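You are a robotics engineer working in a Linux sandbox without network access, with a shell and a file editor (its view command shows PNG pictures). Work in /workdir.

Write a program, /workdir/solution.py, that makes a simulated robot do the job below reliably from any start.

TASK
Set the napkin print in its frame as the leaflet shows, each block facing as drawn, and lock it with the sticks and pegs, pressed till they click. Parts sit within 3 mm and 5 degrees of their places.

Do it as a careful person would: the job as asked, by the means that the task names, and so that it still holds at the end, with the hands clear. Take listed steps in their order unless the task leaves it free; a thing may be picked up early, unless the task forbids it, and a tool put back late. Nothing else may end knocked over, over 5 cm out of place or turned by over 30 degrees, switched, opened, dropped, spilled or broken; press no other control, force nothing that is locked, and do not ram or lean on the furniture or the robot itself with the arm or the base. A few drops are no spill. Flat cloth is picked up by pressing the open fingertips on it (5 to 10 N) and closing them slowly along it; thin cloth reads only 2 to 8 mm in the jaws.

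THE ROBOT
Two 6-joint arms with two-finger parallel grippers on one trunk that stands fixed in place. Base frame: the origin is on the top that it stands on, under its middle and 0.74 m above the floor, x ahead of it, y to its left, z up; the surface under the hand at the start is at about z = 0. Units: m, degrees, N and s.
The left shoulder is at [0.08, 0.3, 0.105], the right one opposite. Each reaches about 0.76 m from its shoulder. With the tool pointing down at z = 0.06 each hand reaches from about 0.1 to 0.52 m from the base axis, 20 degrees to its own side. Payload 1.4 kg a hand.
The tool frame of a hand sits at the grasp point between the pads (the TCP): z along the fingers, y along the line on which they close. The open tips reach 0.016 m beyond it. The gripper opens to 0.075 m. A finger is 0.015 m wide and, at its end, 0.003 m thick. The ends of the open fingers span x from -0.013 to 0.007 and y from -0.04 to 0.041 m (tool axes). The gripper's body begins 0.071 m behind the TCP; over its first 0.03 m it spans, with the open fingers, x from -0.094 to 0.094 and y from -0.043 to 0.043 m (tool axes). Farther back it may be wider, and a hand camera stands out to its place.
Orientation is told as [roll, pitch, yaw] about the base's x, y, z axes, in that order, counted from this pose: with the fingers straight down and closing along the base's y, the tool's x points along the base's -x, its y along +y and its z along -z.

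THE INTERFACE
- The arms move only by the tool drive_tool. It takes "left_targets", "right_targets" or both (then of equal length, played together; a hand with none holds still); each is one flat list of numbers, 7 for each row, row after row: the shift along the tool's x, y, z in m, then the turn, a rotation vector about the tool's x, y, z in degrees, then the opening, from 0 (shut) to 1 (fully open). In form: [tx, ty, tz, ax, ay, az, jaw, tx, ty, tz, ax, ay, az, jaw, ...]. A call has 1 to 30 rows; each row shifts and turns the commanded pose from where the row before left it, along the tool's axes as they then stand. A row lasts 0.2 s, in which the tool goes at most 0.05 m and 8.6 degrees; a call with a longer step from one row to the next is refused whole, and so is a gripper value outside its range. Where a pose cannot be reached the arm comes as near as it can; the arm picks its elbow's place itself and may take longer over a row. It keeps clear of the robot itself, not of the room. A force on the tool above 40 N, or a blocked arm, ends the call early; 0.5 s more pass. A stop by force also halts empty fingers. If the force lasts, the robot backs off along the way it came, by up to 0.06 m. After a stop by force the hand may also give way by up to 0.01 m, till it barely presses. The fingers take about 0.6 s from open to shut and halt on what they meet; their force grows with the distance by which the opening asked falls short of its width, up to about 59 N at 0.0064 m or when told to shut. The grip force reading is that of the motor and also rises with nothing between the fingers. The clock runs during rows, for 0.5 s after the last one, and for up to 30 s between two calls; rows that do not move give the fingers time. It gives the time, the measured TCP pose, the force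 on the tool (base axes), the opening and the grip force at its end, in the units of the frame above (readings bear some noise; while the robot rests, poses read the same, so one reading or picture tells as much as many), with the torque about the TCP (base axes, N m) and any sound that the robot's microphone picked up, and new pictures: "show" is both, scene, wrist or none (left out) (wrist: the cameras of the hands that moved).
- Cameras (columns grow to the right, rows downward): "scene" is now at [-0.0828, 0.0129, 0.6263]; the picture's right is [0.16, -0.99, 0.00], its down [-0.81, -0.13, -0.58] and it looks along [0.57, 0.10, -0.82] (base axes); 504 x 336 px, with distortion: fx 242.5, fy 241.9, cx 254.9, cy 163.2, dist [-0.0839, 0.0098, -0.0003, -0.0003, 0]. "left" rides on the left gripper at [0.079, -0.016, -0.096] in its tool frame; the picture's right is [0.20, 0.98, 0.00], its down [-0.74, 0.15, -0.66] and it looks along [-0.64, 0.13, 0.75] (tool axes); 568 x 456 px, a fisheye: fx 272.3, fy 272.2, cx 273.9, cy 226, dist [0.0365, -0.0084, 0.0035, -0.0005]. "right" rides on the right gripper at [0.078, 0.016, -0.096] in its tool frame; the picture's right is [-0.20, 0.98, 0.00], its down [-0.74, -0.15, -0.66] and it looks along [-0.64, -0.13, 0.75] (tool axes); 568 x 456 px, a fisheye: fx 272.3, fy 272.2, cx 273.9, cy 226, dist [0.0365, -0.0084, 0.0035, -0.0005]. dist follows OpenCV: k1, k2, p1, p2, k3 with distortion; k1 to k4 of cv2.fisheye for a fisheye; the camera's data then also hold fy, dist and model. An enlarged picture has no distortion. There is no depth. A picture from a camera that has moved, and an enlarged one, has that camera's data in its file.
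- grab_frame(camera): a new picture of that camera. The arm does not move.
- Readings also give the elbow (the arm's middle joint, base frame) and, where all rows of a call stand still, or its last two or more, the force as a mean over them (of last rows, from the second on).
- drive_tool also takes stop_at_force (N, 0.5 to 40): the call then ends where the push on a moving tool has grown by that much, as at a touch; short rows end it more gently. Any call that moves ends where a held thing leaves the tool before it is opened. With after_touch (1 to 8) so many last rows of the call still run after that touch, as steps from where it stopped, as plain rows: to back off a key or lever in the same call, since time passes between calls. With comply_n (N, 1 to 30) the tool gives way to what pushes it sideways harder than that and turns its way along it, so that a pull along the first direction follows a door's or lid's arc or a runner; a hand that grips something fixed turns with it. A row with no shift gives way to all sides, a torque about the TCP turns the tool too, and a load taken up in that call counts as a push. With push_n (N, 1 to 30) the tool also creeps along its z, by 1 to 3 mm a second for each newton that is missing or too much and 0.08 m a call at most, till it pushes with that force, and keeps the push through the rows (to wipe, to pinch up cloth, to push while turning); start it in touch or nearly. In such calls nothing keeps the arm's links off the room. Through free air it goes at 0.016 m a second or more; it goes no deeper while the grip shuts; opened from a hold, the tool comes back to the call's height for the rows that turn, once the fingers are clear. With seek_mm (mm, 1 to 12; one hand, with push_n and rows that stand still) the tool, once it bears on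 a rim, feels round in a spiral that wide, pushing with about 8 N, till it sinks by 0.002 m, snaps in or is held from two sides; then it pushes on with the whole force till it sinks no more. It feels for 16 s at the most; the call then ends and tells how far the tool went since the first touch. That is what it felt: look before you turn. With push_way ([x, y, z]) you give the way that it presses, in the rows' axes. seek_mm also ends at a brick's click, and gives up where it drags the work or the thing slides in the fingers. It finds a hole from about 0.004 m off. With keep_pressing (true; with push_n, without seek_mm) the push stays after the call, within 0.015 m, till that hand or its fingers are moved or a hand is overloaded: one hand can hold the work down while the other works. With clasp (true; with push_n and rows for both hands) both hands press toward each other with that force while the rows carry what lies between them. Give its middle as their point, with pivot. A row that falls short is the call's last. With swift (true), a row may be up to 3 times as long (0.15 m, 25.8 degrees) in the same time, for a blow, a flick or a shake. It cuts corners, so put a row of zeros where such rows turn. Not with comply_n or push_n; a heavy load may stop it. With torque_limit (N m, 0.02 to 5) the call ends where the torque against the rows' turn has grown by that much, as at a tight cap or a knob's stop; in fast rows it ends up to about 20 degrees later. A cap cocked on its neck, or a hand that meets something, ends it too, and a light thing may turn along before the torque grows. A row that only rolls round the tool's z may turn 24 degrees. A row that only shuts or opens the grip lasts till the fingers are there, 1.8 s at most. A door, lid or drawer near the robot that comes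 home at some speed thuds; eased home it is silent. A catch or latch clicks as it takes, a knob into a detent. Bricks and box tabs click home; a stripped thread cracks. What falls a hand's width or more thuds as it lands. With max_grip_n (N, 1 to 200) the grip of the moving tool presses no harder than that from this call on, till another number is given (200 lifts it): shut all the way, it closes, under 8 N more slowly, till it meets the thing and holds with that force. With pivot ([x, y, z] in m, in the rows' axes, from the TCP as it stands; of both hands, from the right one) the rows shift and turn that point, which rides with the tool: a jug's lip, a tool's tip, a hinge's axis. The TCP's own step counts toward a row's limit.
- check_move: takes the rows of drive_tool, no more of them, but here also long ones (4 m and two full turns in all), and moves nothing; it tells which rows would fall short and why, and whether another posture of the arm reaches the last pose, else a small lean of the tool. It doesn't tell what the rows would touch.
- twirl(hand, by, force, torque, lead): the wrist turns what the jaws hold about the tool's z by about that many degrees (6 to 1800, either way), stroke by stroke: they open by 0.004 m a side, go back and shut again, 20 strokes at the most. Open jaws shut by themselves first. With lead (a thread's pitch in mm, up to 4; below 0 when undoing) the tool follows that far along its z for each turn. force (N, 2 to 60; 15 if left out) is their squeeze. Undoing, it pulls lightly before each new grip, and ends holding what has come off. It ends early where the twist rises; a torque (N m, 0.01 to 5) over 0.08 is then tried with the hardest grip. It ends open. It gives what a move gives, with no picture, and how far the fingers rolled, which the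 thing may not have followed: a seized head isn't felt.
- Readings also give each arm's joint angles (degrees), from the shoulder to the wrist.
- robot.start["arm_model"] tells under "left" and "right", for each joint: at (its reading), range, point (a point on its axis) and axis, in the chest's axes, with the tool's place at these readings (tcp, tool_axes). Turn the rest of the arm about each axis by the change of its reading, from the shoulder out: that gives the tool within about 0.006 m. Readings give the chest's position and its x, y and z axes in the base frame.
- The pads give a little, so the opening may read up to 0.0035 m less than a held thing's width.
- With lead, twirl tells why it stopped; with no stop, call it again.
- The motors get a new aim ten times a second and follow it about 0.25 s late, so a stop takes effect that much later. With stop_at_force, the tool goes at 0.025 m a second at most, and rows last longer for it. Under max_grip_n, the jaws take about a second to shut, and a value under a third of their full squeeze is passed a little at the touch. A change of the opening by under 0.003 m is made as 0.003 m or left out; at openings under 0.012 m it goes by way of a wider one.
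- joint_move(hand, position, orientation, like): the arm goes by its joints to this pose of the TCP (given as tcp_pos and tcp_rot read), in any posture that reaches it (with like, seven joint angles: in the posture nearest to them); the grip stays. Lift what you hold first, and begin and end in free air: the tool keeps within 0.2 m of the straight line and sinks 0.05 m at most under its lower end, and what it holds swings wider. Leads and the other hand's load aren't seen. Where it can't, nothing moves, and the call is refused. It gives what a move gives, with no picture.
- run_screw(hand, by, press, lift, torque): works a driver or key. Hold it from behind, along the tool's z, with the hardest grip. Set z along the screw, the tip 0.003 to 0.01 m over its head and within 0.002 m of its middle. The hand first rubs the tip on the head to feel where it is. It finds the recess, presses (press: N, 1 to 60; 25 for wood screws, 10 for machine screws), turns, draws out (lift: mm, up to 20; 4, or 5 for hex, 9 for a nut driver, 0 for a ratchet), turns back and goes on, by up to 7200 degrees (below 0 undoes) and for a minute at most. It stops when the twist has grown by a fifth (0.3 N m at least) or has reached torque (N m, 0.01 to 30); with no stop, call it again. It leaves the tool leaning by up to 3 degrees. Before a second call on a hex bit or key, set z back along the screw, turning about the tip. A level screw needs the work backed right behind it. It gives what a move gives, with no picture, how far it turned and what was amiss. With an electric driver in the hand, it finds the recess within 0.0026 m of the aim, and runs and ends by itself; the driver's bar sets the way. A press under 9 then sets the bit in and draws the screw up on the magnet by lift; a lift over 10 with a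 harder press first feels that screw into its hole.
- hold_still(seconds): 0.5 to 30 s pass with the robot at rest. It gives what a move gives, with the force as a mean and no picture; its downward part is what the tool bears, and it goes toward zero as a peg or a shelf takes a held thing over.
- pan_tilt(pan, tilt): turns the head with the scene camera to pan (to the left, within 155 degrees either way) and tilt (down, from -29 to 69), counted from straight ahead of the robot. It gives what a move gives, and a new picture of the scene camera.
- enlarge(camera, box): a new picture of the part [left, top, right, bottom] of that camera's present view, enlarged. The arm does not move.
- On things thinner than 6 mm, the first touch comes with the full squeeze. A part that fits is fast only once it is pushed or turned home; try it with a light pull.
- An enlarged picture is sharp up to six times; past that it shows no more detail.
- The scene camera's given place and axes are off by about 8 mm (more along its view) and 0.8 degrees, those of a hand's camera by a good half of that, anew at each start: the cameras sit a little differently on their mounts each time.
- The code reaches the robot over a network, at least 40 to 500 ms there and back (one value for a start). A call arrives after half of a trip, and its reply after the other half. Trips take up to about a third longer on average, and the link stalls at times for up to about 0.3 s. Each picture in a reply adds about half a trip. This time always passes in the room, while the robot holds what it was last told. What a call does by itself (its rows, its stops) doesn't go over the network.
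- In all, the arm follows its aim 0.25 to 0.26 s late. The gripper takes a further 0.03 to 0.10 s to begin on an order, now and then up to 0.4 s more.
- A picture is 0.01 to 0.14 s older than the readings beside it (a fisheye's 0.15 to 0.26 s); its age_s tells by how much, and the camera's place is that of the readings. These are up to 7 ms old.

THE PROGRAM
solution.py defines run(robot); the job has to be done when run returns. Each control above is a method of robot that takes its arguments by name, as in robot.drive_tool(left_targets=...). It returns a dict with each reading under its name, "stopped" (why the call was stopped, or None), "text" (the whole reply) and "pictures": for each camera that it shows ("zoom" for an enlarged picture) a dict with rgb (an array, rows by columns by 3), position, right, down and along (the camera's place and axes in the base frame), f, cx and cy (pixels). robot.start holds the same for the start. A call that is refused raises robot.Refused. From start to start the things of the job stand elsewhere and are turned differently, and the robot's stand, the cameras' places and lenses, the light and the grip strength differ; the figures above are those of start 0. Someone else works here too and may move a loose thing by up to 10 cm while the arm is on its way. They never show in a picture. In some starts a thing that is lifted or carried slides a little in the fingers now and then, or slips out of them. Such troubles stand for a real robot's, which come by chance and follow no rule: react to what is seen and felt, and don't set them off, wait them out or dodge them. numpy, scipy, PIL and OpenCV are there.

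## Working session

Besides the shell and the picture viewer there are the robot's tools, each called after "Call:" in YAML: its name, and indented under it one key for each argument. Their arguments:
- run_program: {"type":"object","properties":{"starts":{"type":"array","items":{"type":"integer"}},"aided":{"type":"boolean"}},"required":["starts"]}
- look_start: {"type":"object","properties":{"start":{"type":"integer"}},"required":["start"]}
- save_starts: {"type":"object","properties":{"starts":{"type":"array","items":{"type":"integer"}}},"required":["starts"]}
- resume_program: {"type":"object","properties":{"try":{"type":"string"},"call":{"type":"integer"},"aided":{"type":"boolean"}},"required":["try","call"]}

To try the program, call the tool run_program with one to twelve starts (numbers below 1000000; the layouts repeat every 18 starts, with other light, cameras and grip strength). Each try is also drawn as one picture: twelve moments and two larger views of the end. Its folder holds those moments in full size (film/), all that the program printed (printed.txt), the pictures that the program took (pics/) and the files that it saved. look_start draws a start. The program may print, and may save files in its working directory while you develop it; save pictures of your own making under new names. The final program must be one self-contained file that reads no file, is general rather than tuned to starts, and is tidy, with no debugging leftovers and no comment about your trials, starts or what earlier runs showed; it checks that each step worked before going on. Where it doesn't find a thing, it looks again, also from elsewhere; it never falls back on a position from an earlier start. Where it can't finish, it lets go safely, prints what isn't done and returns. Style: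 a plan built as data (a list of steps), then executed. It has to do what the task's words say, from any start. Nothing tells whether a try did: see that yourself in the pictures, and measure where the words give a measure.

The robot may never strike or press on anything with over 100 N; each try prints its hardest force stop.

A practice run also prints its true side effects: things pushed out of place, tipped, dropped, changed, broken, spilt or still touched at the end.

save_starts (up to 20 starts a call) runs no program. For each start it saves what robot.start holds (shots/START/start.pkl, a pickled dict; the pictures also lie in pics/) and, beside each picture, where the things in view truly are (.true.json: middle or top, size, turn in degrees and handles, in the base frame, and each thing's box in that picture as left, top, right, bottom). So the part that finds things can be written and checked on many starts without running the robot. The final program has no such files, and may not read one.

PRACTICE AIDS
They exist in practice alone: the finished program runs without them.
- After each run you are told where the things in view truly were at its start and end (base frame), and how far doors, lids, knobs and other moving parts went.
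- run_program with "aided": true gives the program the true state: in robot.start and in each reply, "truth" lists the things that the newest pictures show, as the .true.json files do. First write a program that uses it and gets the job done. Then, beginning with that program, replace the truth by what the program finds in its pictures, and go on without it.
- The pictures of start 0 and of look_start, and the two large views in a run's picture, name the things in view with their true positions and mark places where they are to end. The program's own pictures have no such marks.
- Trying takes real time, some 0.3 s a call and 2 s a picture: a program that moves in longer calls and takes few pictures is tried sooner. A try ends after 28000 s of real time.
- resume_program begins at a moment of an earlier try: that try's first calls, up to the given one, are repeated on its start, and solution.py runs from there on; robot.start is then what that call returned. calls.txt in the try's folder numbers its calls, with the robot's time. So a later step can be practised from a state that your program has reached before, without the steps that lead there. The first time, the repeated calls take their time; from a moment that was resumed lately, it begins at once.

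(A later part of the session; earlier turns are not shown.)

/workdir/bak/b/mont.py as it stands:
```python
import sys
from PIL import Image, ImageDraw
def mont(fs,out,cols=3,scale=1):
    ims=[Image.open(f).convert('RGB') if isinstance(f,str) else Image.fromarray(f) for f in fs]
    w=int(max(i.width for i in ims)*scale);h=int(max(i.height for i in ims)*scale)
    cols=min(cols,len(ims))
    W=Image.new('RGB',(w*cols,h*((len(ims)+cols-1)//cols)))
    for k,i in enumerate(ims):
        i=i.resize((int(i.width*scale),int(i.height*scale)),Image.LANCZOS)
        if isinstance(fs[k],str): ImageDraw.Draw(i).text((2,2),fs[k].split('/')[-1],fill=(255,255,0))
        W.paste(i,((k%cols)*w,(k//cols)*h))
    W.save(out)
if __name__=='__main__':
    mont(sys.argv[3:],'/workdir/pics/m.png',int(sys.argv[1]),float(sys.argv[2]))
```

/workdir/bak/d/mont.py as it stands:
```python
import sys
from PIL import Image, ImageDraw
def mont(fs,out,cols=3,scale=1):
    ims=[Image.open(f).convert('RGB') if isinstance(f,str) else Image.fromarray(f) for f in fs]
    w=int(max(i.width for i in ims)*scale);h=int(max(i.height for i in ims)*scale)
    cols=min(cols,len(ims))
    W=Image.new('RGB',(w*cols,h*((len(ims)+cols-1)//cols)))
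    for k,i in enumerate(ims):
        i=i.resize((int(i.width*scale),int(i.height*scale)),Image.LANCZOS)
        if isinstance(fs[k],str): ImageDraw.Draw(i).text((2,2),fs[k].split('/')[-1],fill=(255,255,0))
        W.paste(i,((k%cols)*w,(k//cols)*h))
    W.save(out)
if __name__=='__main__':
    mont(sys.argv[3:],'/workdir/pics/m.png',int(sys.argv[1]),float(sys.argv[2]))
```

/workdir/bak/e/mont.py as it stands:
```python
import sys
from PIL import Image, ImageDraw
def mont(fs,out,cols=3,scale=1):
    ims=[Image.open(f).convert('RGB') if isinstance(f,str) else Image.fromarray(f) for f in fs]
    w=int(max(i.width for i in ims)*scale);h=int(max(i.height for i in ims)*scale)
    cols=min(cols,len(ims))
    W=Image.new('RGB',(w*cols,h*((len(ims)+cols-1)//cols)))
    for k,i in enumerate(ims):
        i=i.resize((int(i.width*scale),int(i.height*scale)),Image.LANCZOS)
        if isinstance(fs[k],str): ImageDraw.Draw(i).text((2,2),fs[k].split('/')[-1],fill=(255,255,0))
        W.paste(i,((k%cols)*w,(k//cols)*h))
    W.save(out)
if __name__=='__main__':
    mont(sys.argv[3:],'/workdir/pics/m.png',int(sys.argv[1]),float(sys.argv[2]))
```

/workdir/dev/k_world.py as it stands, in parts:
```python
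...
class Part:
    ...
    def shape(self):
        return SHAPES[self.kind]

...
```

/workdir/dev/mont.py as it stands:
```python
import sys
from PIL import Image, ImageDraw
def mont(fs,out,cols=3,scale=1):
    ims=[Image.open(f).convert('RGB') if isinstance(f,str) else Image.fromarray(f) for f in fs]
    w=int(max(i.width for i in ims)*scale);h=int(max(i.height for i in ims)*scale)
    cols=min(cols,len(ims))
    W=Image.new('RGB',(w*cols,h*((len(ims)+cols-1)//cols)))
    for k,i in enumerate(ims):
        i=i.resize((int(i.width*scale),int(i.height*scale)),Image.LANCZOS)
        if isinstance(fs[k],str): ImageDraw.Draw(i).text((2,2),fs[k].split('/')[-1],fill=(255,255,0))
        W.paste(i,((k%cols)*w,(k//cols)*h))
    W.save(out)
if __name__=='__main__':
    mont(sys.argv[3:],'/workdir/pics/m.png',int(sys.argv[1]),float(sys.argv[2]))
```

```bash
cd /workdir; cat dev/k_find.py; cat dev/sv.py; ls -la --time-style=full-iso runs/046_start*/log.txt runs/046_start280/*
```

```text
def mosaic(tiles):
    """Joins enlarged pictures taken from one camera pose into a single view."""
    views = [View(tile) for tile in tiles]
    focal = np.mean([view.focal for view in views])
    corners = np.vstack([(np.array([(0, 0), view.size]) - view.centre) * focal / view.focal for view in views])
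    centre, size = -corners.min(0), np.ptp(corners, axis=0).astype(int)
    total, weights = np.zeros((*size[::-1], 3), np.float32), np.full(size[::-1], 1e-6, np.float32)
    for view in views:
        scale = focal / view.focal
        warp = np.column_stack([np.diag(scale), centre - scale * view.centre])
        weight = np.outer(*[np.minimum(np.arange(count), np.arange(count)[::-1]).clip(0, 12) for count in view.size[::-1]])
        weight = cv2.warpAffine(weight.astype(np.float32), warp, size)
        total += cv2.warpAffine(view.rgb, warp, size, flags=cv2.INTER_CUBIC, borderMode=cv2.BORDER_REPLICATE) * weight[..., None]
        weights += weight
    joined = View({**tiles[0], "rgb": (total / weights[..., None]).astype(np.uint8), "f": focal, "fy": focal,
                   "cx": centre[0] + 0.5, "cy": centre[1] + 0.5})
    joined.valid = cv2.erode((weights > 1).astype(np.uint8), np.ones((7, 7)))
    return joined


class Search:
    """Looks all over a picture for shapes that lie on the tops."""

    WAYS = 16

    def __init__(self, glance):
        self.view, self.camera = glance.view, glance.camera
        self.window = 24 if self.view.lens == "fisheye" else 48
        self.gradients = self.slopes(self.view.log)
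        self.any_edge = np.maximum(*(self.responses(self.gradients, unit(contrast)) for contrast in (BRIGHTER, (1, 0, -1))))
        self.any_edge = np.maximum(self.any_edge, np.roll(self.any_edge, self.WAYS // 2, 0))
        self.floor = self.at_height(np.stack(np.indices(self.view.valid.shape)[::-1], -1), 0)

    def at_height(self, pixels, height):
        """The points at a height that show at given pixels."""
        rays = self.view.rays(pixels) @ self.camera[:3, :3].T
        return self.camera[:3, 3] + rays * ((height - self.camera[2, 3]) / np.minimum(rays[..., 2:], -0.05))

    def slopes(self, image):
        smooth = cv2.GaussianBlur(image, (0, 0), 1.1)
        return [cv2.Sobel(smooth, cv2.CV_32F, *way) / 8 * self.view.valid[..., None] for way in ((1, 0), (0, 1))]

    def responses(self, gradients, contrast):
        """How much like an edge with this contrast each pixel is, for each way across it."""
        right, down = (np.pad(gradient @ np.float32(contrast), self.window) for gradient in gradients)
        ways = [(math.cos(a), math.sin(a)) for a in np.arange(self.WAYS) * 2 * math.pi / self.WAYS]
        return np.array([np.clip((c * right + s * down - 0.5 * np.abs(c * down - s * right) - 0.004) * 5000, 0, 255).astype(np.uint8)
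                         for c, s in ways])

    def windows(self, where):
        """The top left corners of squares that together cover the marked pixels."""
        left, size = where.copy(), self.window
        while left.any():
            row, column = np.unravel_index(left.argmax(), left.shape)
            start = max(column - size + 1, 0)
            column = start + left[row:row + size, start:column + 1].any(0).argmax()
            left[row:row + size, column:column + size] = False
            yield row, column

    def score_map(self, shape, T, layers):
        """How well a shape at T, in the camera's axes, lies on edges when it is slid over a window."""
        rows = facing_edges(shape, T)
        total, rows = rows[:, WEIGHT].sum(), rows[::1 + len(rows) // 120]
        at, _, normal = project_edges(self.view, rows, T)
        way = np.rint(np.arctan2(normal[:, 1], normal[:, 0]) / 2 / math.pi * self.WAYS).astype(int) % self.WAYS
        x, y = np.clip(np.rint(at).astype(int) + self.window // 2, 0, self.view.size + self.window).T
        shares = np.float32(rows[:, WEIGHT] / rows[:, WEIGHT].sum() / 255)
        return (np.tensordot(shares, layers[rows[:, CONTRASTS].any(1).astype(int), way, y, x], 1) - 0.2) * math.sqrt(total)

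    def peaks(self, shape, groups, where, count):
        """Likely poses of a shape: those of each group that fit best when slid over the pixels in `where`."""
        if not where.any():
            return []
        contrasts, size, back = shape.edges(500 * (X + Z))[:, CONTRASTS], self.window, inv(self.camera)
        gradients = self.slopes(shape.image(self.view, np.linalg.norm(self.floor[where].mean(0) - self.camera[:3, 3])))
        contrasts = np.unique(contrasts[np.abs(contrasts).sum(1).argmax()].reshape(2, 3), axis=0)
        layers = np.array([self.any_edge, np.max([self.responses(gradients, contrast) for contrast in contrasts], 0)])
        layers, found = np.lib.stride_tricks.sliding_window_view(layers, (size, size), (2, 3)), []
        for (row, column), poses in itertools.product(self.windows(where), groups):
            place, inside = self.at_height((column + size // 2, row + size // 2), poses[0][2, 3]), where[row:row + size, column:column + size]
            maps = np.array([self.score_map(shape, back @ pose(place, T), layers) for T in poses])[:, :len(inside), :inside.shape[1]]
            scores = maps.max(0) * inside
            for y, x in np.argwhere((scores == cv2.dilate(scores, np.ones((15, 15)))) & (scores > 0)):
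                T = poses[maps[:, y, x].argmax()]
                found.append((scores[y, x], pose(self.at_height((column + x, row + y), T[2, 3]), T)))
        kept = []
        for _, T in sorted(found, key=lambda peak: -peak[0]):
            if len(kept) < count and sum(np.linalg.norm(T[:2, 3] - other[:2, 3]) < 15 for other in kept) < 4:
                kept.append(T)
        return kept

    def colours(self, board):
        """Which pixels have which colour, judged against the felt."""
        felt = np.all(np.abs(carry(inv(board), self.floor)[..., :2]) < BOARD_HALF, -1) & (self.view.valid > 0)
        red, green, blue = np.moveaxis(self.view.log - np.median(self.view.log[felt], 0), -1, 0)
        warm, yellow = red - green, green - blue
        return {"red": warm > 0.46, "blue": yellow < -0.2, "green": (warm < -0.12) & (yellow > 0.15),
                "gold": ~grown(~grown(yellow > 0.58, 3), 3),
                "brown": (np.abs(warm - 0.33) < 0.12) & (green < -0.15) & (np.abs(yellow - 0.3) < 0.17),
                "wood": (np.abs(warm - 0.18) < 0.12) & (np.abs(yellow - 0.33) < 0.2) & (green > -0.7)}

    def cornered(self):
        """The pixels around which edges run in more than one way."""
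        xx, xy, yy = (cv2.GaussianBlur((a * b).sum(-1), (0, 0), 6) for a, b in itertools.combinations_with_replacement(self.gradients, 2))
        return xx + yy - np.hypot(xx - yy, 2 * xy) > 2e-4

    def covered_by(self, solids):
        mask = np.zeros_like(self.view.valid)
        for solid in solids:
            cv2.fillConvexPoly(mask, cv2.convexHull(np.int32(self.view.pixels(carry(inv(self.camera), solid.corners)))), 1)
        return mask > 0


def find_board(view):
    """The board's pose in a scene camera's axes, or None."""
    search, back = Search(Glance(view, view.pose)), inv(view.pose)
    where = np.all(np.abs(search.floor[..., :2] - (290, 0)) < (110, 220), -1)
    both, prior = Group([(BOARD, inv(FRAME_ON_BOARD)), (FRAME, np.eye(4))]), spread((50, 50, 15), (1, 1, 3), back[:3, :3])
    best = Sighting(None, 0.5)
    groups = [[pose((BOARD_TOP + off) * Z, turn(yaw * Z)) for yaw in range(-14, 15, 2)] for off in (-28, -14, 0, 14, 28)]
    for T in search.peaks(FRAME, groups, where, 3):
        start = fit(view, FRAME, back @ T, prior, (), (6, 3)).pose
        best = max(best, *(fit(view, both, start, prior, (), (reach, 5, 3)) for reach in (5, 8, 12)), key=by_match)
    return None if best.pose is None else best.pose @ inv(FRAME_ON_BOARD)


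def board_on_table(camera, seen):
    """The pose of the board as a camera has seen it, with the camera's own errors taken out: it lies level on the table."""
    board = camera @ seen
    board = turned(board, swing(board[:3, 2], Z), camera[:3, 3])
    return shifted(board, -board[2, 3] / camera[2, 2] * camera[:3, 2])


def find_leaflet(world, search):
    """The room that the leaflet takes up behind the board."""
    where = np.all(np.abs(carry(inv(world.board), search.floor)[..., :2] - (210, -30)) < (70, 110), -1)
    poses = [pose(axes=turn(yaw * Z)) for yaw in np.arange(-20, 20, 0.8)]
    return LEAFLET.solids[0].moved((search.peaks(LEAFLET, [poses], where, 1) or [world.board @ pose(170 * X)])[0])


@functools.cache
def lying_poses(kind):
    """The ways in which a part may lie about at the felt's height, in groups that differ only in their heading."""
    shape = SHAPES[kind]
    yaws = turn(np.outer(np.arange(0, 360, min(10, 200 / shape.half[0])), Z))
    if kind == "peg":
        return [[pose(17 * Z, R) for R in yaws @ turn(lean * Y)] for lean in (64, 80, 100)] + [[pose(32 * Z, R) for R in (np.eye(3), DOWN)]]
    if "stick" in kind:
        sloping = [[pose(15 * Z, R) for R in yaws @ turn(800 / shape.half[0] / 1.7 * Y) @ face_up(face)] for face in (Z, Y)]
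        return sloping + [[pose((BOARD_TOP + shape.half @ face) * Z, R) for R in yaws[:len(yaws) // 2 + 1] @ face_up(face)] for face in (Z, Y)]
    faces = [face for face in (Z, Y, -Y, X, -X, -Z) if abs(shape.half @ face) < 30]
    groups = [[pose((BOARD_TOP + abs(shape.half @ face)) * Z, R) for R in yaws @ face_up(face)] for face in faces]
    return groups + [[turned(T, 27 * axis) for T in groups[0]] for axis in (X, -X, Y, -Y) if kind == "corner"]


def find_parts(world, glance, search):
    """Adds to the world those of its missing parts that a picture shows.

    Sticks are first looked for at their places; then all parts anywhere, twice by their colours and once by bare wood.
    """
    colours = search.colours(world.board)
    for step in PLAN:
        if "stick" in step.kind and step.kind in world.missing():
            found, shape = world.slid(glance, Part(step.kind, world.frame @ step.pose)), SHAPES[step.kind]
            room = clearance(carry(found.pose[None], shape.skin), world.part_solids())[0]
            if found.match > 0.65 and room > -2.5 and glance.share(carry(found.pose, shape.paint), colours["brown"]) > 0.6:
                world.parts.append(Part(step.kind, found.pose))
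    free = world.within_bounds(search.floor) & (glance.view.valid > 0) & ~search.covered_by(world.part_solids())

    def painted(part, bare):
        points, colour = (part.shape.skin * 0.7, "wood") if bare else (part.shape.paint, part.shape.colour)
        return glance.share(carry(part.pose, points), colours[colour] & free)

    for bare in (False, False, True):
        candidates = []
        for kind, count in world.missing().items():
            shape, groups = SHAPES[kind], lying_poses(kind)
            if not bare:
                where = grown(~grown(~colours[shape.colour], 1) & free, 16 if isinstance(shape, Block) else 3)
            elif isinstance(shape, Block):
                groups = [poses for poses in groups if poses[0][2, 2] < -0.9 or shape.half[1] > 20 and poses[0][2, 1] > 0.9]
                where = colours["wood"] & search.cornered() & ~search.covered_by(world.tops[2:3])
            else:
                continue
            for T in search.peaks(shape, groups, where & free, 6 + 6 * count):
                part = Part(kind, T)
                found = world.size_up(glance, part, T)
                part.pose = found.pose
                if found.match > SEEN:
                    candidates.append((found.evidence, part))
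        for _, part in sorted(candidates, key=lambda candidate: -candidate[0]):
            if part.kind in world.missing() and painted(part, bare) > 0.42:
                world.parts.append(part)
                world.orient(glance, part)
                free &= ~grown(search.covered_by(part.solids()), 2)
"""offline survey of the first overview of runs; python sv.py run..."""
import sys,time
exec(open('/workdir/dev/rp.py').read())
def tiles_of(run,n=0):
    p=f'/workdir/runs/{run}/survey.pkl'
    if os.path.exists(p): return pickle.load(open(p,'rb'))['tiles']
    fs=sorted(glob.glob(f'/workdir/runs/{run}/pics/*.png'));i=[k for k,f in enumerate(fs) if 'scene' in f and '000_' not in f][n];out=[]
    for f in fs[i+1:]:
        if 'zoom' not in f: break
        out.append(pic(f[:-4]))
    return out
def survey(run,n=0):
    view=mosaic(tiles_of(run,n));s=find_board(view);W=World(board_on_table(view.pose,s));W.head=W.board@inv(s)
    g=Glance(view,W.head);S=Search(g);W.leaflet=find_leaflet(W,S);find_parts(W,g,S);return W,g
if len(sys.argv)>1:
  for run in sys.argv[1:]:
    t=time.time();i=int(run.split('start')[1]);W,g=survey(run);B=board_of(i)@inv(W.board);B=board_of(i)@inv(W.board);out=[]
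    for p in W.parts:
        at=carry(B,p.pose[:3,3]);c=[(np.array(x['centre'])*1000-at) for x in truth(i) if KIND.get(x['name'])==p.kind]
        e=min(c,key=np.linalg.norm) if c else np.full(3,99)
        if 'stick' in p.kind or np.linalg.norm(e)>4: out.append(f"{p.kind} {e} up {p.pose[2,:3].round(2).tolist()} m {W.locate(g,p,p.pose,1,1,(3,)).match:.2f}")
    print(run,i%18,dict(W.missing()),out,round(time.time()-t),flush=True)
-rw-r--r-- 1 agent agent   21927 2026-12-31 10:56:52.606784981 +0000 runs/046_start271/log.txt
-rw-r--r-- 1 agent agent   24647 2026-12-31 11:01:52.116845409 +0000 runs/046_start272/log.txt
-rw-r--r-- 1 agent agent   22286 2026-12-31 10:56:40.120720532 +0000 runs/046_start273/log.txt
-rw-r--r-- 1 agent agent   18866 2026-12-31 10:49:24.234766070 +0000 runs/046_start274/log.txt
-rw-r--r-- 1 agent agent   18021 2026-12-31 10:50:00.492745996 +0000 runs/046_start275/log.txt
-rw-r--r-- 1 agent agent   23529 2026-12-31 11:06:13.275835604 +0000 runs/046_start277/log.txt
-rw-r--r-- 1 agent agent   23528 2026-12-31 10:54:09.871987476 +0000 runs/046_start278/log.txt
-rw-r--r-- 1 agent agent   18498 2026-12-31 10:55:29.183177684 +0000 runs/046_start279/log.txt
-rw-r--r-- 1 agent agent     308 1970-01-01 00:00:00.000000000 +0000 runs/046_start280/calls.txt
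-rw-r--r-- 1 agent agent 1026198 1970-01-01 00:00:00.000000000 +0000 runs/046_start280/film.png
-rw-r--r-- 1 agent agent     171 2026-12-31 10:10:37.290667923 +0000 runs/046_start280/log.txt
-rw-r--r-- 1 agent agent     171 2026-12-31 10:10:37.290667923 +0000 runs/046_start280/log.txt
-rw-r--r-- 1 agent agent       0 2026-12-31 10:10:24.010667363 +0000 runs/046_start280/printed.txt
-rw-r--r-- 1 agent agent  119696 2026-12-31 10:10:23.685160672 +0000 runs/046_start280/solution.py
-rw-r--r-- 1 agent agent   17448 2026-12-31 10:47:08.221125478 +0000 runs/046_start283/log.txt
-rw-r--r-- 1 agent agent   20637 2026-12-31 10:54:03.790777861 +0000 runs/046_start287/log.txt

runs/046_start280/film:
total 2788
drwxr-xr-x 2 agent agent   4096 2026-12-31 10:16:57.950683978 +0000 .
drwxr-xr-x 4 agent agent   4096 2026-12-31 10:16:58.090683984 +0000 ..
-rw-r--r-- 1 agent agent 247216 1970-01-01 00:00:00.000000000 +0000 00_0s.png
-rw-r--r-- 1 agent agent 247216 1970-01-01 00:00:00.000000000 +0000 01_0s.png
-rw-r--r-- 1 agent agent 222122 1970-01-01 00:00:00.000000000 +0000 02_6s.png
-rw-r--r-- 1 agent agent 222122 1970-01-01 00:00:00.000000000 +0000 03_6s.png
-rw-r--r-- 1 agent agent 222122 1970-01-01 00:00:00.000000000 +0000 04_6s.png
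-rw-r--r-- 1 agent agent 219211 1970-01-01 00:00:00.000000000 +0000 05_13s.png
-rw-r--r-- 1 agent agent 219211 1970-01-01 00:00:00.000000000 +0000 06_13s.png
-rw-r--r-- 1 agent agent 245163 1970-01-01 00:00:00.000000000 +0000 07_15s.png
-rw-r--r-- 1 agent agent 245163 1970-01-01 00:00:00.000000000 +0000 08_15s.png
-rw-r--r-- 1 agent agent 245163 1970-01-01 00:00:00.000000000 +0000 09_15s.png
-rw-r--r-- 1 agent agent 245121 1970-01-01 00:00:00.000000000 +0000 10_20s.png
-rw-r--r-- 1 agent agent 245121 1970-01-01 00:00:00.000000000 +0000 11_20s.png

runs/046_start280/pics:
total 4160
drwxr-xr-x 2 agent agent   4096 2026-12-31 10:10:48.920447282 +0000 .
drwxr-xr-x 4 agent agent   4096 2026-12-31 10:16:58.090683984 +0000 ..
-rw-r--r-- 1 agent agent    275 1970-01-01 00:00:00.000000000 +0000 000_left.json
-rw-r--r-- 1 agent agent 330367 1970-01-01 00:00:00.000000000 +0000 000_left.png
-rw-r--r-- 1 agent agent    277 1970-01-01 00:00:00.000000000 +0000 000_right.json
-rw-r--r-- 1 agent agent 308100 1970-01-01 00:00:00.000000000 +0000 000_right.png
-rw-r--r-- 1 agent agent    274 1970-01-01 00:00:00.000000000 +0000 000_scene.json
-rw-r--r-- 1 agent agent 274573 1970-01-01 00:00:00.000000000 +0000 000_scene.png
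-rw-r--r-- 1 agent agent    278 1970-01-01 00:00:00.000000000 +0000 007_scene.json
-rw-r--r-- 1 agent agent 271073 1970-01-01 00:00:00.000000000 +0000 007_scene.png
-rw-r--r-- 1 agent agent    198 1970-01-01 00:00:00.000000000 +0000 008_zoom.json
-rw-r--r-- 1 agent agent 243368 1970-01-01 00:00:00.000000000 +0000 008_zoom.png
-rw-r--r-- 1 agent agent    198 1970-01-01 00:00:00.000000000 +0000 009_zoom.json
-rw-r--r-- 1 agent agent 246208 1970-01-01 00:00:00.000000000 +0000 009_zoom.png
-rw-r--r-- 1 agent agent    198 1970-01-01 00:00:00.000000000 +0000 010_zoom.json
-rw-r--r-- 1 agent agent 250100 1970-01-01 00:00:00.000000000 +0000 010_zoom.png
-rw-r--r-- 1 agent agent    199 1970-01-01 00:00:00.000000000 +0000 011_zoom.json
-rw-r--r-- 1 agent agent 258468 1970-01-01 00:00:00.000000000 +0000 011_zoom.png
-rw-r--r-- 1 agent agent    199 1970-01-01 00:00:00.000000000 +0000 012_zoom.json
-rw-r--r-- 1 agent agent 245433 1970-01-01 00:00:00.000000000 +0000 012_zoom.png
-rw-r--r-- 1 agent agent    199 1970-01-01 00:00:00.000000000 +0000 013_zoom.json
-rw-r--r-- 1 agent agent 238458 1970-01-01 00:00:00.000000000 +0000 013_zoom.png
-rw-r--r-- 1 agent agent    198 1970-01-01 00:00:00.000000000 +0000 014_zoom.json
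-rw-r--r-- 1 agent agent 257550 1970-01-01 00:00:00.000000000 +0000 014_zoom.png
-rw-r--r-- 1 agent agent    198 1970-01-01 00:00:00.000000000 +0000 015_zoom.json
-rw-r--r-- 1 agent agent 251702 1970-01-01 00:00:00.000000000 +0000 015_zoom.png
-rw-r--r-- 1 agent agent    198 1970-01-01 00:00:00.000000000 +0000 016_zoom.json
-rw-r--r-- 1 agent agent 238318 1970-01-01 00:00:00.000000000 +0000 016_zoom.png
-rw-r--r-- 1 agent agent    199 1970-01-01 00:00:00.000000000 +0000 017_zoom.json
-rw-r--r-- 1 agent agent 243572 1970-01-01 00:00:00.000000000 +0000 017_zoom.png
-rw-r--r-- 1 agent agent    200 1970-01-01 00:00:00.000000000 +0000 018_zoom.json
-rw-r--r-- 1 agent agent 238516 1970-01-01 00:00:00.000000000 +0000 018_zoom.png
-rw-r--r-- 1 agent agent    199 1970-01-01 00:00:00.000000000 +0000 019_zoom.json
-rw-r--r-- 1 agent agent 245916 1970-01-01 00:00:00.000000000 +0000 019_zoom.png
```

```bash
cd /workdir; R=runs/046_start272; python dev/mont.py 2 0.6 $R/v088.jpg $R/v089.jpg $R/v093.jpg $R/v100.jpg
```

```text
(no output)
```

View /workdir/pics/m.png

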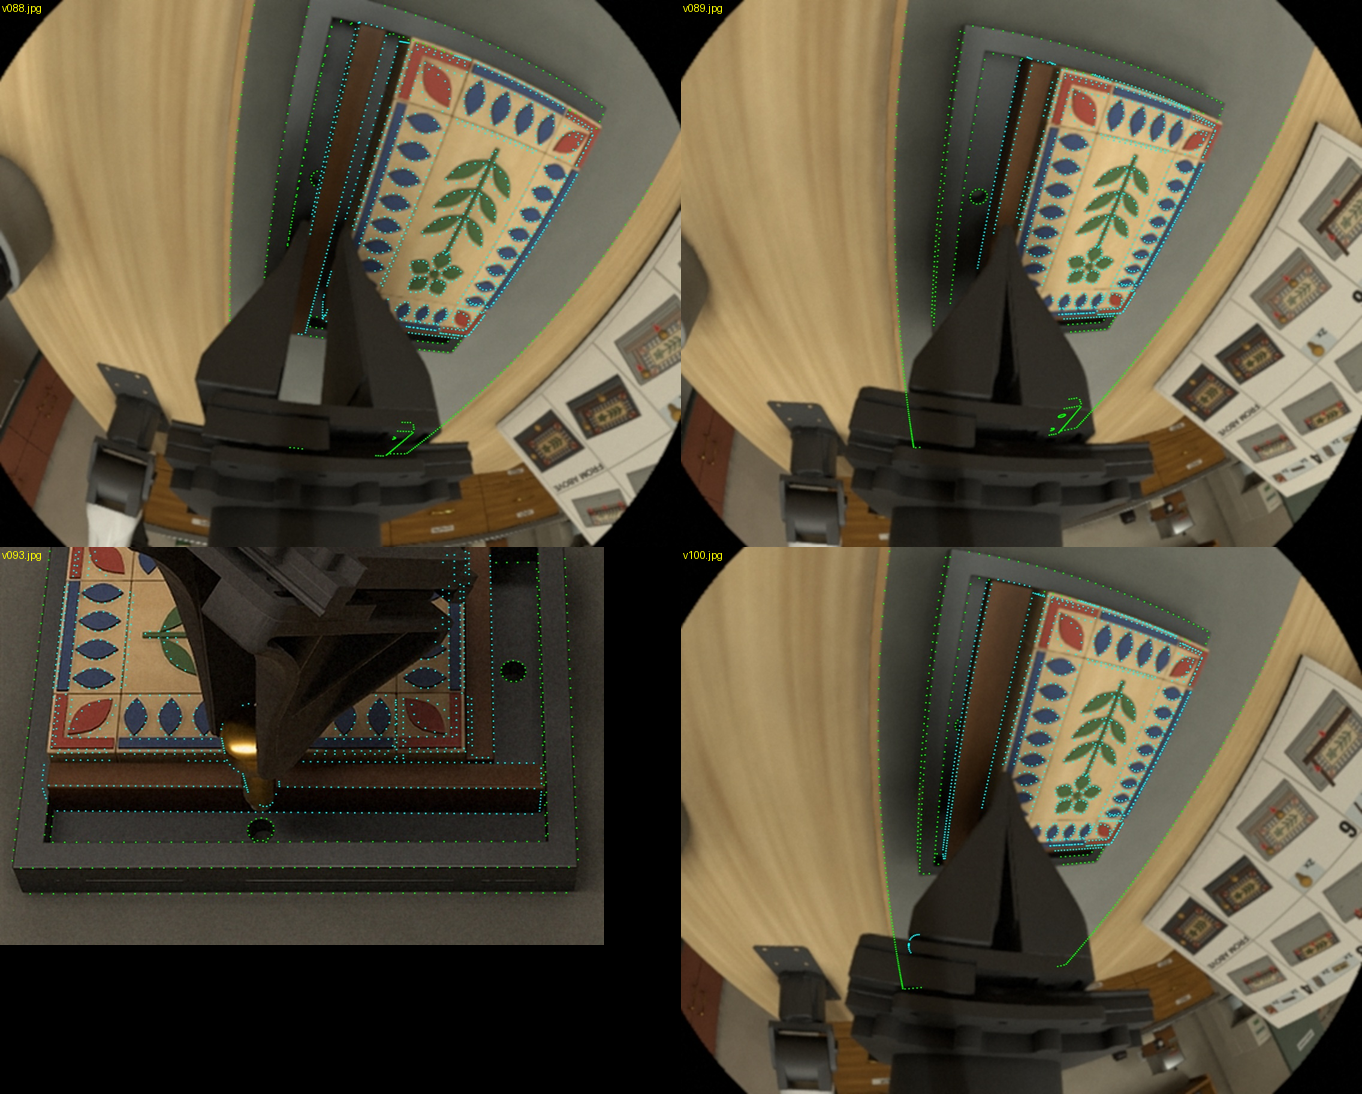

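```bash
cd /workdir; R=runs/046_start272; python dev/mont.py 2 0.62 $R/v092.jpg $R/v098.jpg; python - <<'E'
import cv2,numpy as np
R='/workdir/runs/046_start272/'
m=cv2.imread('/workdir/pics/m.png')
out=[]
for v in ('v094','v099'):
    a=cv2.imread(R+v+'.jpg');print(a.shape);h,w=a.shape[:2]
    out.append(a)
a=np.vstack([cv2.resize(o,None,fx=m.shape[1]/o.shape[1],fy=m.shape[1]/o.shape[1]) for o in out[:1]]+[m])
cv2.imwrite('/workdir/pics/m.png',a)
E
```

```text
(710, 1934, 3)
(710, 1934, 3)
```

View /workdir/pics/m.png

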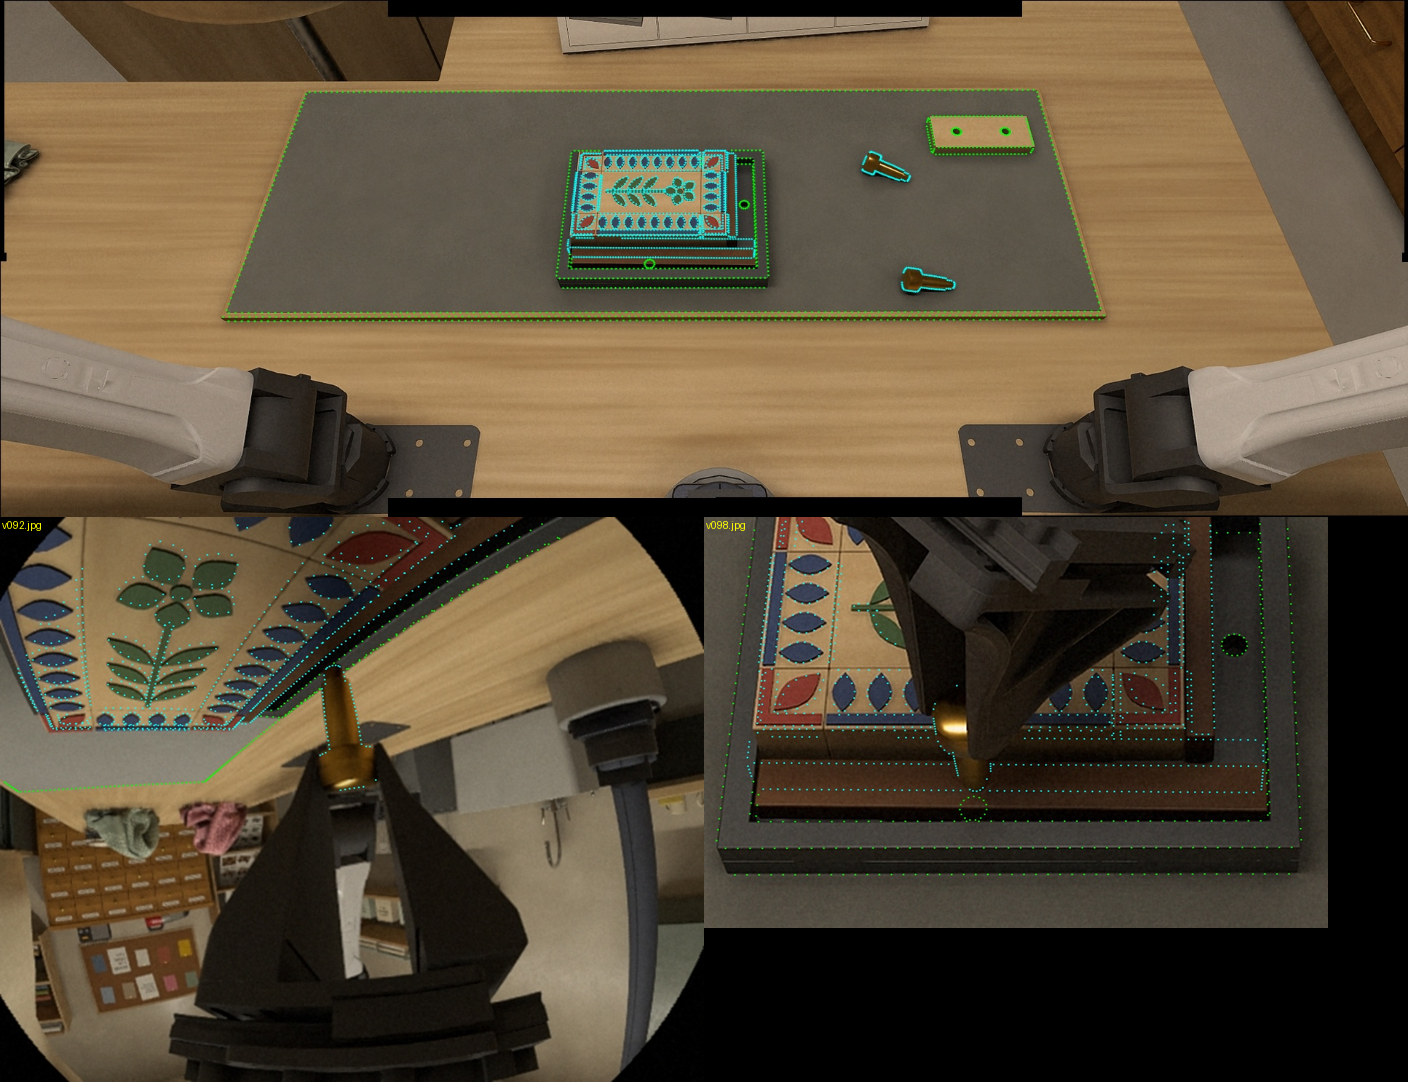

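```bash
cd /workdir; sed -n 734,760p runs/046_start272/calls.txt; grep -h -B3 -A6 "height over" runs/04[346]*/log.txt | grep -E "sight|height over|grip " | awk '{printf "%s | ", $0} /height over/{n++; print ""}' | grep -E "grip.*sight" | sed 's/  */ /g; s/v[0-9]*//g' | cut -c1-220 | head -70
```

```text
734 1583.6 s drive_tool
735 1584.8 s drive_tool
736 1590.2 s drive_tool
737 1593.5 s drive_tool
738 1593.8 s grab_frame
739 1596.8 s drive_tool
740 1599.3 s drive_tool
741 1601.7 s drive_tool
742 1604.2 s drive_tool
743 1606.7 s drive_tool
744 1609.3 s drive_tool
745 1609.7 s enlarge
746 1613.1 s drive_tool
747 1615.6 s drive_tool
748 1618.1 s drive_tool
749 1620.6 s drive_tool
750 1623.0 s drive_tool
751 1625.5 s drive_tool
752 1628.0 s drive_tool
753 1630.5 s drive_tool
754 1632.8 s drive_tool
755 1634.2 s drive_tool
756 1635.3 s joint_move
757 1640.5 s drive_tool
758 1642.6 s drive_tool
759 1643.9 s drive_tool
760 1650.9 s drive_tool
 grip 0.79 [ 0.3 -0.3 0.4 0.4 0.2 -0.4] w 19.5  | sight 0.61 0.83 [ 0.7 -1.9 0.5 -0.6 -0.4 -0. ]  | height oer 7.8 [-0.4 11.1] | 
 sight 0.49 0.77 [ 2.1 -0.6 0. 0.1 0.2 0. ]  | grip 0.76 [ 0.3 -0.2 1.6 0. -1.1 -0. ] w 19.5  | sight 0.84 0.84 [-1.5 -2.4 0.9 0.1 -0.1 0. ]  | height oer 7.8 [-4.8 2.1] | 
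 grip 0.85 [-0.2 -0.6 0.8 0.3 -0.5 -0.3] w 19.6  | sight 0.52 0.83 [ 2.3 -2.5 1.1 0.2 -0.3 0. ]  | height oer 7.2 [-2.9 7.4] | 
 sight 0.73 0.82 [ 1.5 -0.1 0. -1. -0.4 0. ]  | grip 0.73 [ 0.5 -0.1 0.6 -0.2 -2.7 0.4] w 19.6  | sight 0.65 0.84 [ 1.9 -2.4 0.7 -0.3 -1.4 -0. ]  | height oer 6.8 [-9.3 -2.3] | 
 grip 0.79 [-1.2 -0. 0.2 -0.1 -0.4 -0. ] w 19.4  | sight 0.57 0.81 [ 0.4 -0.1 2.1 -0.9 -1.2 -0. ]  | height oer 6.3 [-4.3 7.1] | 
 sight 0.64 0.8 [ 1.3 -0.6 0. -0.3 -0. 0. ]  | grip 0.83 [-1.6 -0. 1.1 -0.1 3.2 -0.1] w 19.4  | sight 0.35 0.86 [0. 0. 0. 0. 0. 0.]  | height oer 5.6 [-9.7 -2.4] | 
 grip 0.9 [0. 0.1 0.5 0.1 1.4 0.1] w 19.6  | sight 0.69 0.79 [ 0.6 0.6 3.5 1.2 -1. -0. ]  | height oer 7.8 [0.4 5.2] | 
 sight 0.73 0.74 [-0.2 0.2 -0. 1.5 -0.5 0. ]  | grip 0.68 [ 0.9 -0.1 0.1 -0.1 1.3 0.1] w 19.6  | sight 0.56 0.85 [ 0.7 -1.2 0.1 2.1 0.6 0. ]  | height oer 7.7 [-7.3 -1.4] | 
 grip 0.81 [-1.3 0.1 1. 0.1 -2.6 0. ] w 19.5  | sight 0.49 0.79 [ 0.4 -0.7 2.4 0.5 -1.1 -0. ]  | height oer 6.2 [-1.2 6. ] | 
 sight 0.67 0.77 [ 0.7 0.7 0. -0.2 -0.8 -0. ]  | grip 0.73 [ 0.7 -0.1 1. -0.3 -0.9 0.3] w 19.5  | sight 0.64 0.82 [ 1.6 -1.9 0.7 1.7 0.1 -0. ]  | height oer 7.3 [-8.4 -2.6] | 
 grip 0.79 [-1.7 -0.1 -0.5 -0.1 -2. -0.1] w 19.5  | sight 0.59 0.76 [ 0.4 0.3 3.2 0. -0.5 0. ]  | height oer 6.6 [-5.5 6.7] | 
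 sight 0.63 0.75 [ 1.1 -0.3 0. -0. 0.1 0. ]  | grip 0.72 [-0.2 -0.3 0.4 0. -2. -0. ] w 19.5  | sight 0.71 0.77 [ 1.6 -2. 1.2 -0.2 -0.2 -0. ]  | height oer 7.5 [-9.2 -3.8] | 
 grip 0.79 [ 1.2 0. 1. 0.2 1.8 -0.3] w 19.5  | sight 0.41 0.8 [0. 0. 0. 0. 0. 0.]  | height oer 9.2 [-4.9 7.5] | 
 sight 0.22 0.8 [0. 0. 0. 0. 0. 0.]  | grip 0.88 [-1.2 0.2 1. 0. 0.1 -0. ] w 19.5  | sight 0.54 0.8 [ 2.1 3.1 1.1 0.4 -0.6 0. ]  | height oer 7.7 [-1. 6.6] | 
 sight 0.65 0.79 [ 1.4 0.1 0. 1. -1.3 -0. ]  | grip 0.86 [-0.3 -0.1 0.9 -0.1 3.4 -0.1] w 19.4  | sight 0.53 0.82 [ 0.9 -0.5 4.2 -1. -0.2 -0. ]  | height oer 9.8 [-9.8 -0.3] | 
 grip 0.8 [ 0.1 -0.3 1.5 0.2 0.5 -0.2] w 19.4  | sight 0.46 0.87 [ 0.9 -2.2 0.6 1.7 -0.3 0. ]  | height oer 7.8 [-1.4 7.8] | 
 sight 0.59 0.86 [-0.1 -1.1 0. -2.1 0. 0. ]  | grip 0.81 [ 0.1 0.3 1.7 -0.3 -0.4 0.3] w 19.4  | sight 0.75 0.89 [ 1.9 2.6 1.4 -0.1 -0.7 0. ]  | height oer 7.7 [-8.7 -1.1] | 
 grip 0.84 [ 0.5 -0.3 1.4 0.2 0.4 -0.2] w 19.5  | sight 0.57 0.8 [ 2.9 -3.9 1.4 0. 0.1 -0. ]  | height oer 7.6 [-3.2 8.2] | 
 sight 0.53 0.78 [ 1.3 0.7 0. 0.4 -0.6 -0. ]  | grip 0.8 [-0.5 -0.1 1.7 -0.2 -0.1 0.2] w 19.5  | sight 0.69 0.82 [ 2.1 3.3 1.4 -0.6 -0.2 0. ]  | height oer 8.1 [-10.3 -1.8] | 
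 grip 0.79 [ 0.2 -0.2 1.4 0.1 -2. -0.1] w 19.4  | sight 0.53 0.87 [ 2.3 -3.5 1.1 -1. -0. 0. ]  | height oer 8.5 [-3.1 6.8] | 
 sight 0.68 0.88 [ 2.9 0.1 0. -0.9 -0.6 -0. ]  | grip 0.85 [-7.5 0.2 -0.3 0.1 -9.3 0.1] w 19.5  | sight 0.49 0.88 [-0.6 2.6 -4.2 1.5 -0.4 -0. ]  | height oer 3.5 [-8.4 -1.8] | 
 grip 0.91 [-0.4 -0.3 0.5 0.1 -1. -0.1] w 19.6  | sight 0.64 0.86 [ 2.4 -1.8 1.1 0.4 -0.7 -0. ]  | height oer 8.3 [-3.6 7.4] | 
 sight 0.68 0.88 [ 0.4 -0.3 0. -1.4 -0.5 0. ]  | grip 0.68 [-0.6 0. 1.5 -0.1 -1.1 0.1] w 19.6  | sight 0.66 0.89 [ 2.5 3.5 1.3 0.1 0.1 -0. ]  | height oer 7.6 [-10. -4.7] | 
 grip 0.56 [ 0.7 -0.4 -1.2 0. 0.5 -0.1] w 19.6  | sight 0.47 0.62 [-0.4 -2.6 -0.4 -0.4 0.9 0. ]  | height oer 9.4 [-0.2 12.3] | 
 sight 0.78 0.73 [ 2.1 -0.1 0. -0.3 -0.1 -0. ]  | grip 0.75 [-1.2 0.2 3.1 0. 0.7 -0. ] w 19.6  | sight 0.78 0.86 [-1.1 3.1 1.4 0.1 -0.8 -0. ]  | height oer 6.3 [-6.6 -3.8] | 
 grip 0.69 [ 1. -0.1 -0.6 -0.2 1.5 0.3] w 19.6  | sight 0.56 0.76 [ 0.2 -3. -0.3 1.3 0.2 -0. ]  | height oer 8.1 [-1.9 10.9] | 
 sight 0.62 0.72 [1.4 0.5 0. 0.6 0.4 0. ]  | grip 0.73 [-0.2 -0. 1.8 -0.1 -0.8 0.1] w 19.2  | sight 0.74 0.83 [ 2. 2.7 1.6 -0.4 -0.3 -0. ]  | height oer 8.4 [-8.2 -2.5] | 
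 grip 0.88 [ 1.1 -0.3 1.5 0.1 0.4 -0.1] w 19.5  | sight 0.53 0.8 [ 2.4 -2.4 1.2 0.2 -0.1 -0. ]  | height oer 8.0 [-4. 8.] | 
 sight 0.56 0.8 [ 2.2 -0.2 0. -1.4 -0.4 0. ]  | grip 0.71 [-0.4 -0.1 0.9 -0. -1. 0. ] w 19.6  | sight 0.69 0.83 [ 2.7 -2.3 1.5 0. 0. -0. ]  | height oer 7.8 [-8.1 -3. ] | 
 grip 0.87 [ 0.6 -0.4 1.3 0.3 -1.3 -0.3] w 19.5  | sight 0.43 0.79 [ 1.2 -1.9 0.5 -0.9 -0.2 -0. ]  | height oer 7.1 [-4.4 6.9] | 
 sight 0.65 0.8 [ 2.5 -1.4 0. -1.1 -0.6 0. ]  | grip 0.88 [-1.9 0.1 2. 0.1 -0.7 -0.1] w 19.5  | sight 0.69 0.83 [ 2. 0.7 1.1 -0.1 -0.3 0. ]  | height oer 7.7 [-7.4 -2.7] | 
 grip 0.85 [ 0.5 -0.4 0.7 0.1 -0.9 -0.1] w 19.5  | sight 0.46 0.85 [ 2.5 -3.5 1.1 -0.4 -0.4 0. ]  | height oer 7.9 [-2.8 6.6] | 
 sight 0.67 0.84 [ 1.8 0.2 0. -0.2 -0.5 0. ]  | grip 0.73 [ 0.2 -0.4 4.7 0.2 -2.3 -0.2] w 19.5  | sight 0.81 0.85 [ 2.9 -5. 2.3 -0.4 -0.7 -0. ]  | height oer 6.0 [-8.5 -2.4] | 
 grip 0.92 [-0.3 -0.6 0.7 0.2 -1.1 -0.2] w 19.5  | sight 0.44 0.83 [ 3.7 -2.4 1.5 -0.3 -1.2 0. ]  | height oer 7.5 [-1.8 8.5] | 
 sight 0.67 0.81 [ 0.5 0.2 0. -1.2 -0.9 0. ]  | grip 0.94 [-0.1 0.1 0.8 0.1 1.1 0.1] w 19.3  | sight 0.72 0.84 [ 0.6 -0.6 2.1 0.6 -1.5 0. ]  | height oer 7.0 [-7.4 -3.8] | 
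 grip 0.84 [-0.7 -0. 1.7 -0.2 0.4 0.2] w 19.8  | sight 0.52 0.79 [ 1.1 -3. 0.9 -0.6 -0.4 -0. ]  | height oer 7.7 [-2.1 9.5] | 
 sight 0.54 0.72 [ 2.3 -0.2 0. -0.5 -0.3 0. ]  | grip 0.66 [ 0.8 -0.1 1.4 0. -0.1 -0. ] w 19.5  | sight 0.9 0.81 [-1.2 -2. 0.8 -0. -0.2 0. ]  | height oer 7.5 [-6.3 1.2] | 
 grip 0.85 [-1. -0.4 1.9 0.2 0.7 -0.2] w 19.5  | sight 0.55 0.83 [ 2.7 -3.3 1.2 -0.9 -0. -0. ]  | height oer 13.9 [-5.4 8.8] | 
 grip 0.82 [-1.7 -0.1 -0.5 -0.1 -1.9 -0.1] w 19.5  | sight 0.5 0.86 [0.4 0. 2.5 1.4 0.3 0. ]  | height oer 7.1 [-4.9 8.3] | 
 sight 0.65 0.82 [ 1.1 0. 0. -1.3 -0.5 0. ]  | grip 0.81 [-0.8 -0. 0.5 -0.1 2.9 -0.1] w 19.5  | sight 0.61 0.89 [ 0.9 -0.8 4.2 -0.7 0.4 -0. ]  | height oer 9.6 [-11. -0.2] | 
 grip 0.93 [0.1 0.1 0.4 0.1 1.1 0.1] w 19.6  | sight 0.62 0.79 [ 0.4 0.3 2.2 0.6 -0.8 -0. ]  | height oer 7.9 [0.1 4.3] | 
 sight 0.78 0.75 [ 0.1 0.4 -0. 0.7 0.2 0. ]  | grip 0.76 [ 0.3 -0. 0.5 -0. 0.5 0. ] w 19.6  | sight 0.84 0.85 [-0.7 -0.7 -0.1 0.1 0.7 -0. ]  | height oer 8.1 [-5.3 1. ] | 
 grip 0.86 [-0.3 -0. -0.8 -0. -0.8 -0. ] w 19.5  | sight 0.4 0.79 [0. 0. 0. 0. 0. 0.]  | height oer 4.2 [-1.5 7.9] | 
 sight 0.68 0.78 [ 0.3 -1.4 -0. -1. -0.1 -0. ]  | grip 0.7 [ 0.6 -0.1 1.4 -0. -0.7 0. ] w 19.5  | sight 0.75 0.79 [ 2.6 -2.8 1.4 0.4 0. 0. ]  | height oer 8.6 [-10.2 -2.8] | 
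 grip 0.79 [-2.1 -0.2 -0.4 -0.2 -2.5 -0.1] w 19.4  | sight 0.54 0.81 [ 0.6 0. 3.3 1.6 1.5 -0. ]  | height oer 6.9 [-3.6 9.4] | 
 sight 0.69 0.79 [ 0.9 -0.1 0. -1.3 -1.8 -0. ]  | grip 0.73 [ 1. -0.1 -0.1 0.1 1.8 -0.1] w 19.4  | sight 0.65 0.85 [ 1.1 -1.4 0.7 0.3 -0.6 -0. ]  | height oer 7.9 [-10.1 -2.3] | 
 grip 0.75 [-0.2 0.5 0.1 -0. 1.1 0.1] w 19.4  | sight 0.53 0.85 [ 0.8 2.8 -0.1 -0.2 -0.4 0. ]  | height oer 8.4 [-2.8 5.2] | 
 sight 0.64 0.84 [ 1.8 0.1 0. -0. -0.9 0. ]  | grip 0.77 [-0.3 -0.1 0.2 -0.2 2.4 -0.1] w 19.4  | sight 0.77 0.85 [ 0.6 -1.2 3.2 -1.5 -0. -0. ]  | height oer 9.1 [-8.1 -0.1] | 
 grip 0.89 [-1.8 -0.2 0.9 0.1 -0.6 -0.1] w 19.4  | sight 0.5 0.86 [ 2.1 -2.5 0.9 -0.5 0.1 0. ]  | height oer 7.9 [-3.1 7.5] | 
 sight 0.71 0.85 [ 2.3 -0.9 0. -1.3 -0.5 0. ]  | grip 0.73 [-0. 0. 2.2 -0. 0.5 0. ] w 19.4  | sight 0.7 0.88 [ 1.9 3.4 1.4 -0.5 0.5 0. ]  | height oer 8.0 [-10.2 -1.3] | 
 grip 0.74 [-0.4 -0.4 0.2 0. 1. -0. ] w 19.5  | sight 0.62 0.64 [ 0.5 -2.9 -0. -0.2 0.3 -0. ]  | height oer 8.4 [-0.7 12.2] | 
 sight 0.73 0.74 [ 2. 0.2 0. -1.6 0.1 -0. ]  | grip 0.7 [ 0.5 -0.4 1.7 0.3 2. -0.3] w 19.5  | sight 0.88 0.87 [-1. -1.2 0.5 -0.1 -0.1 -0. ]  | height oer 6.5 [-3.7 1.7] | 
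 grip 0.85 [ 0.2 0.3 0.5 -0.3 0.3 0.3] w 19.7  | sight 0.58 0.84 [ 1.5 2.5 1. -0.2 -0.1 -0. ]  | height oer 7.3 [-4.2 8.4] | 
 sight 0.63 0.85 [ 2.3 -0.1 0. -0.5 -0.5 0. ]  | grip 0.84 [ 0.3 -0.4 0.6 -0.4 2.5 -0.4] w 19.4  | sight 0.75 0.85 [ 0.8 -0.4 4.5 -1.2 0.6 0. ]  | height oer 8.6 [-8.7 -1. ] | 
```

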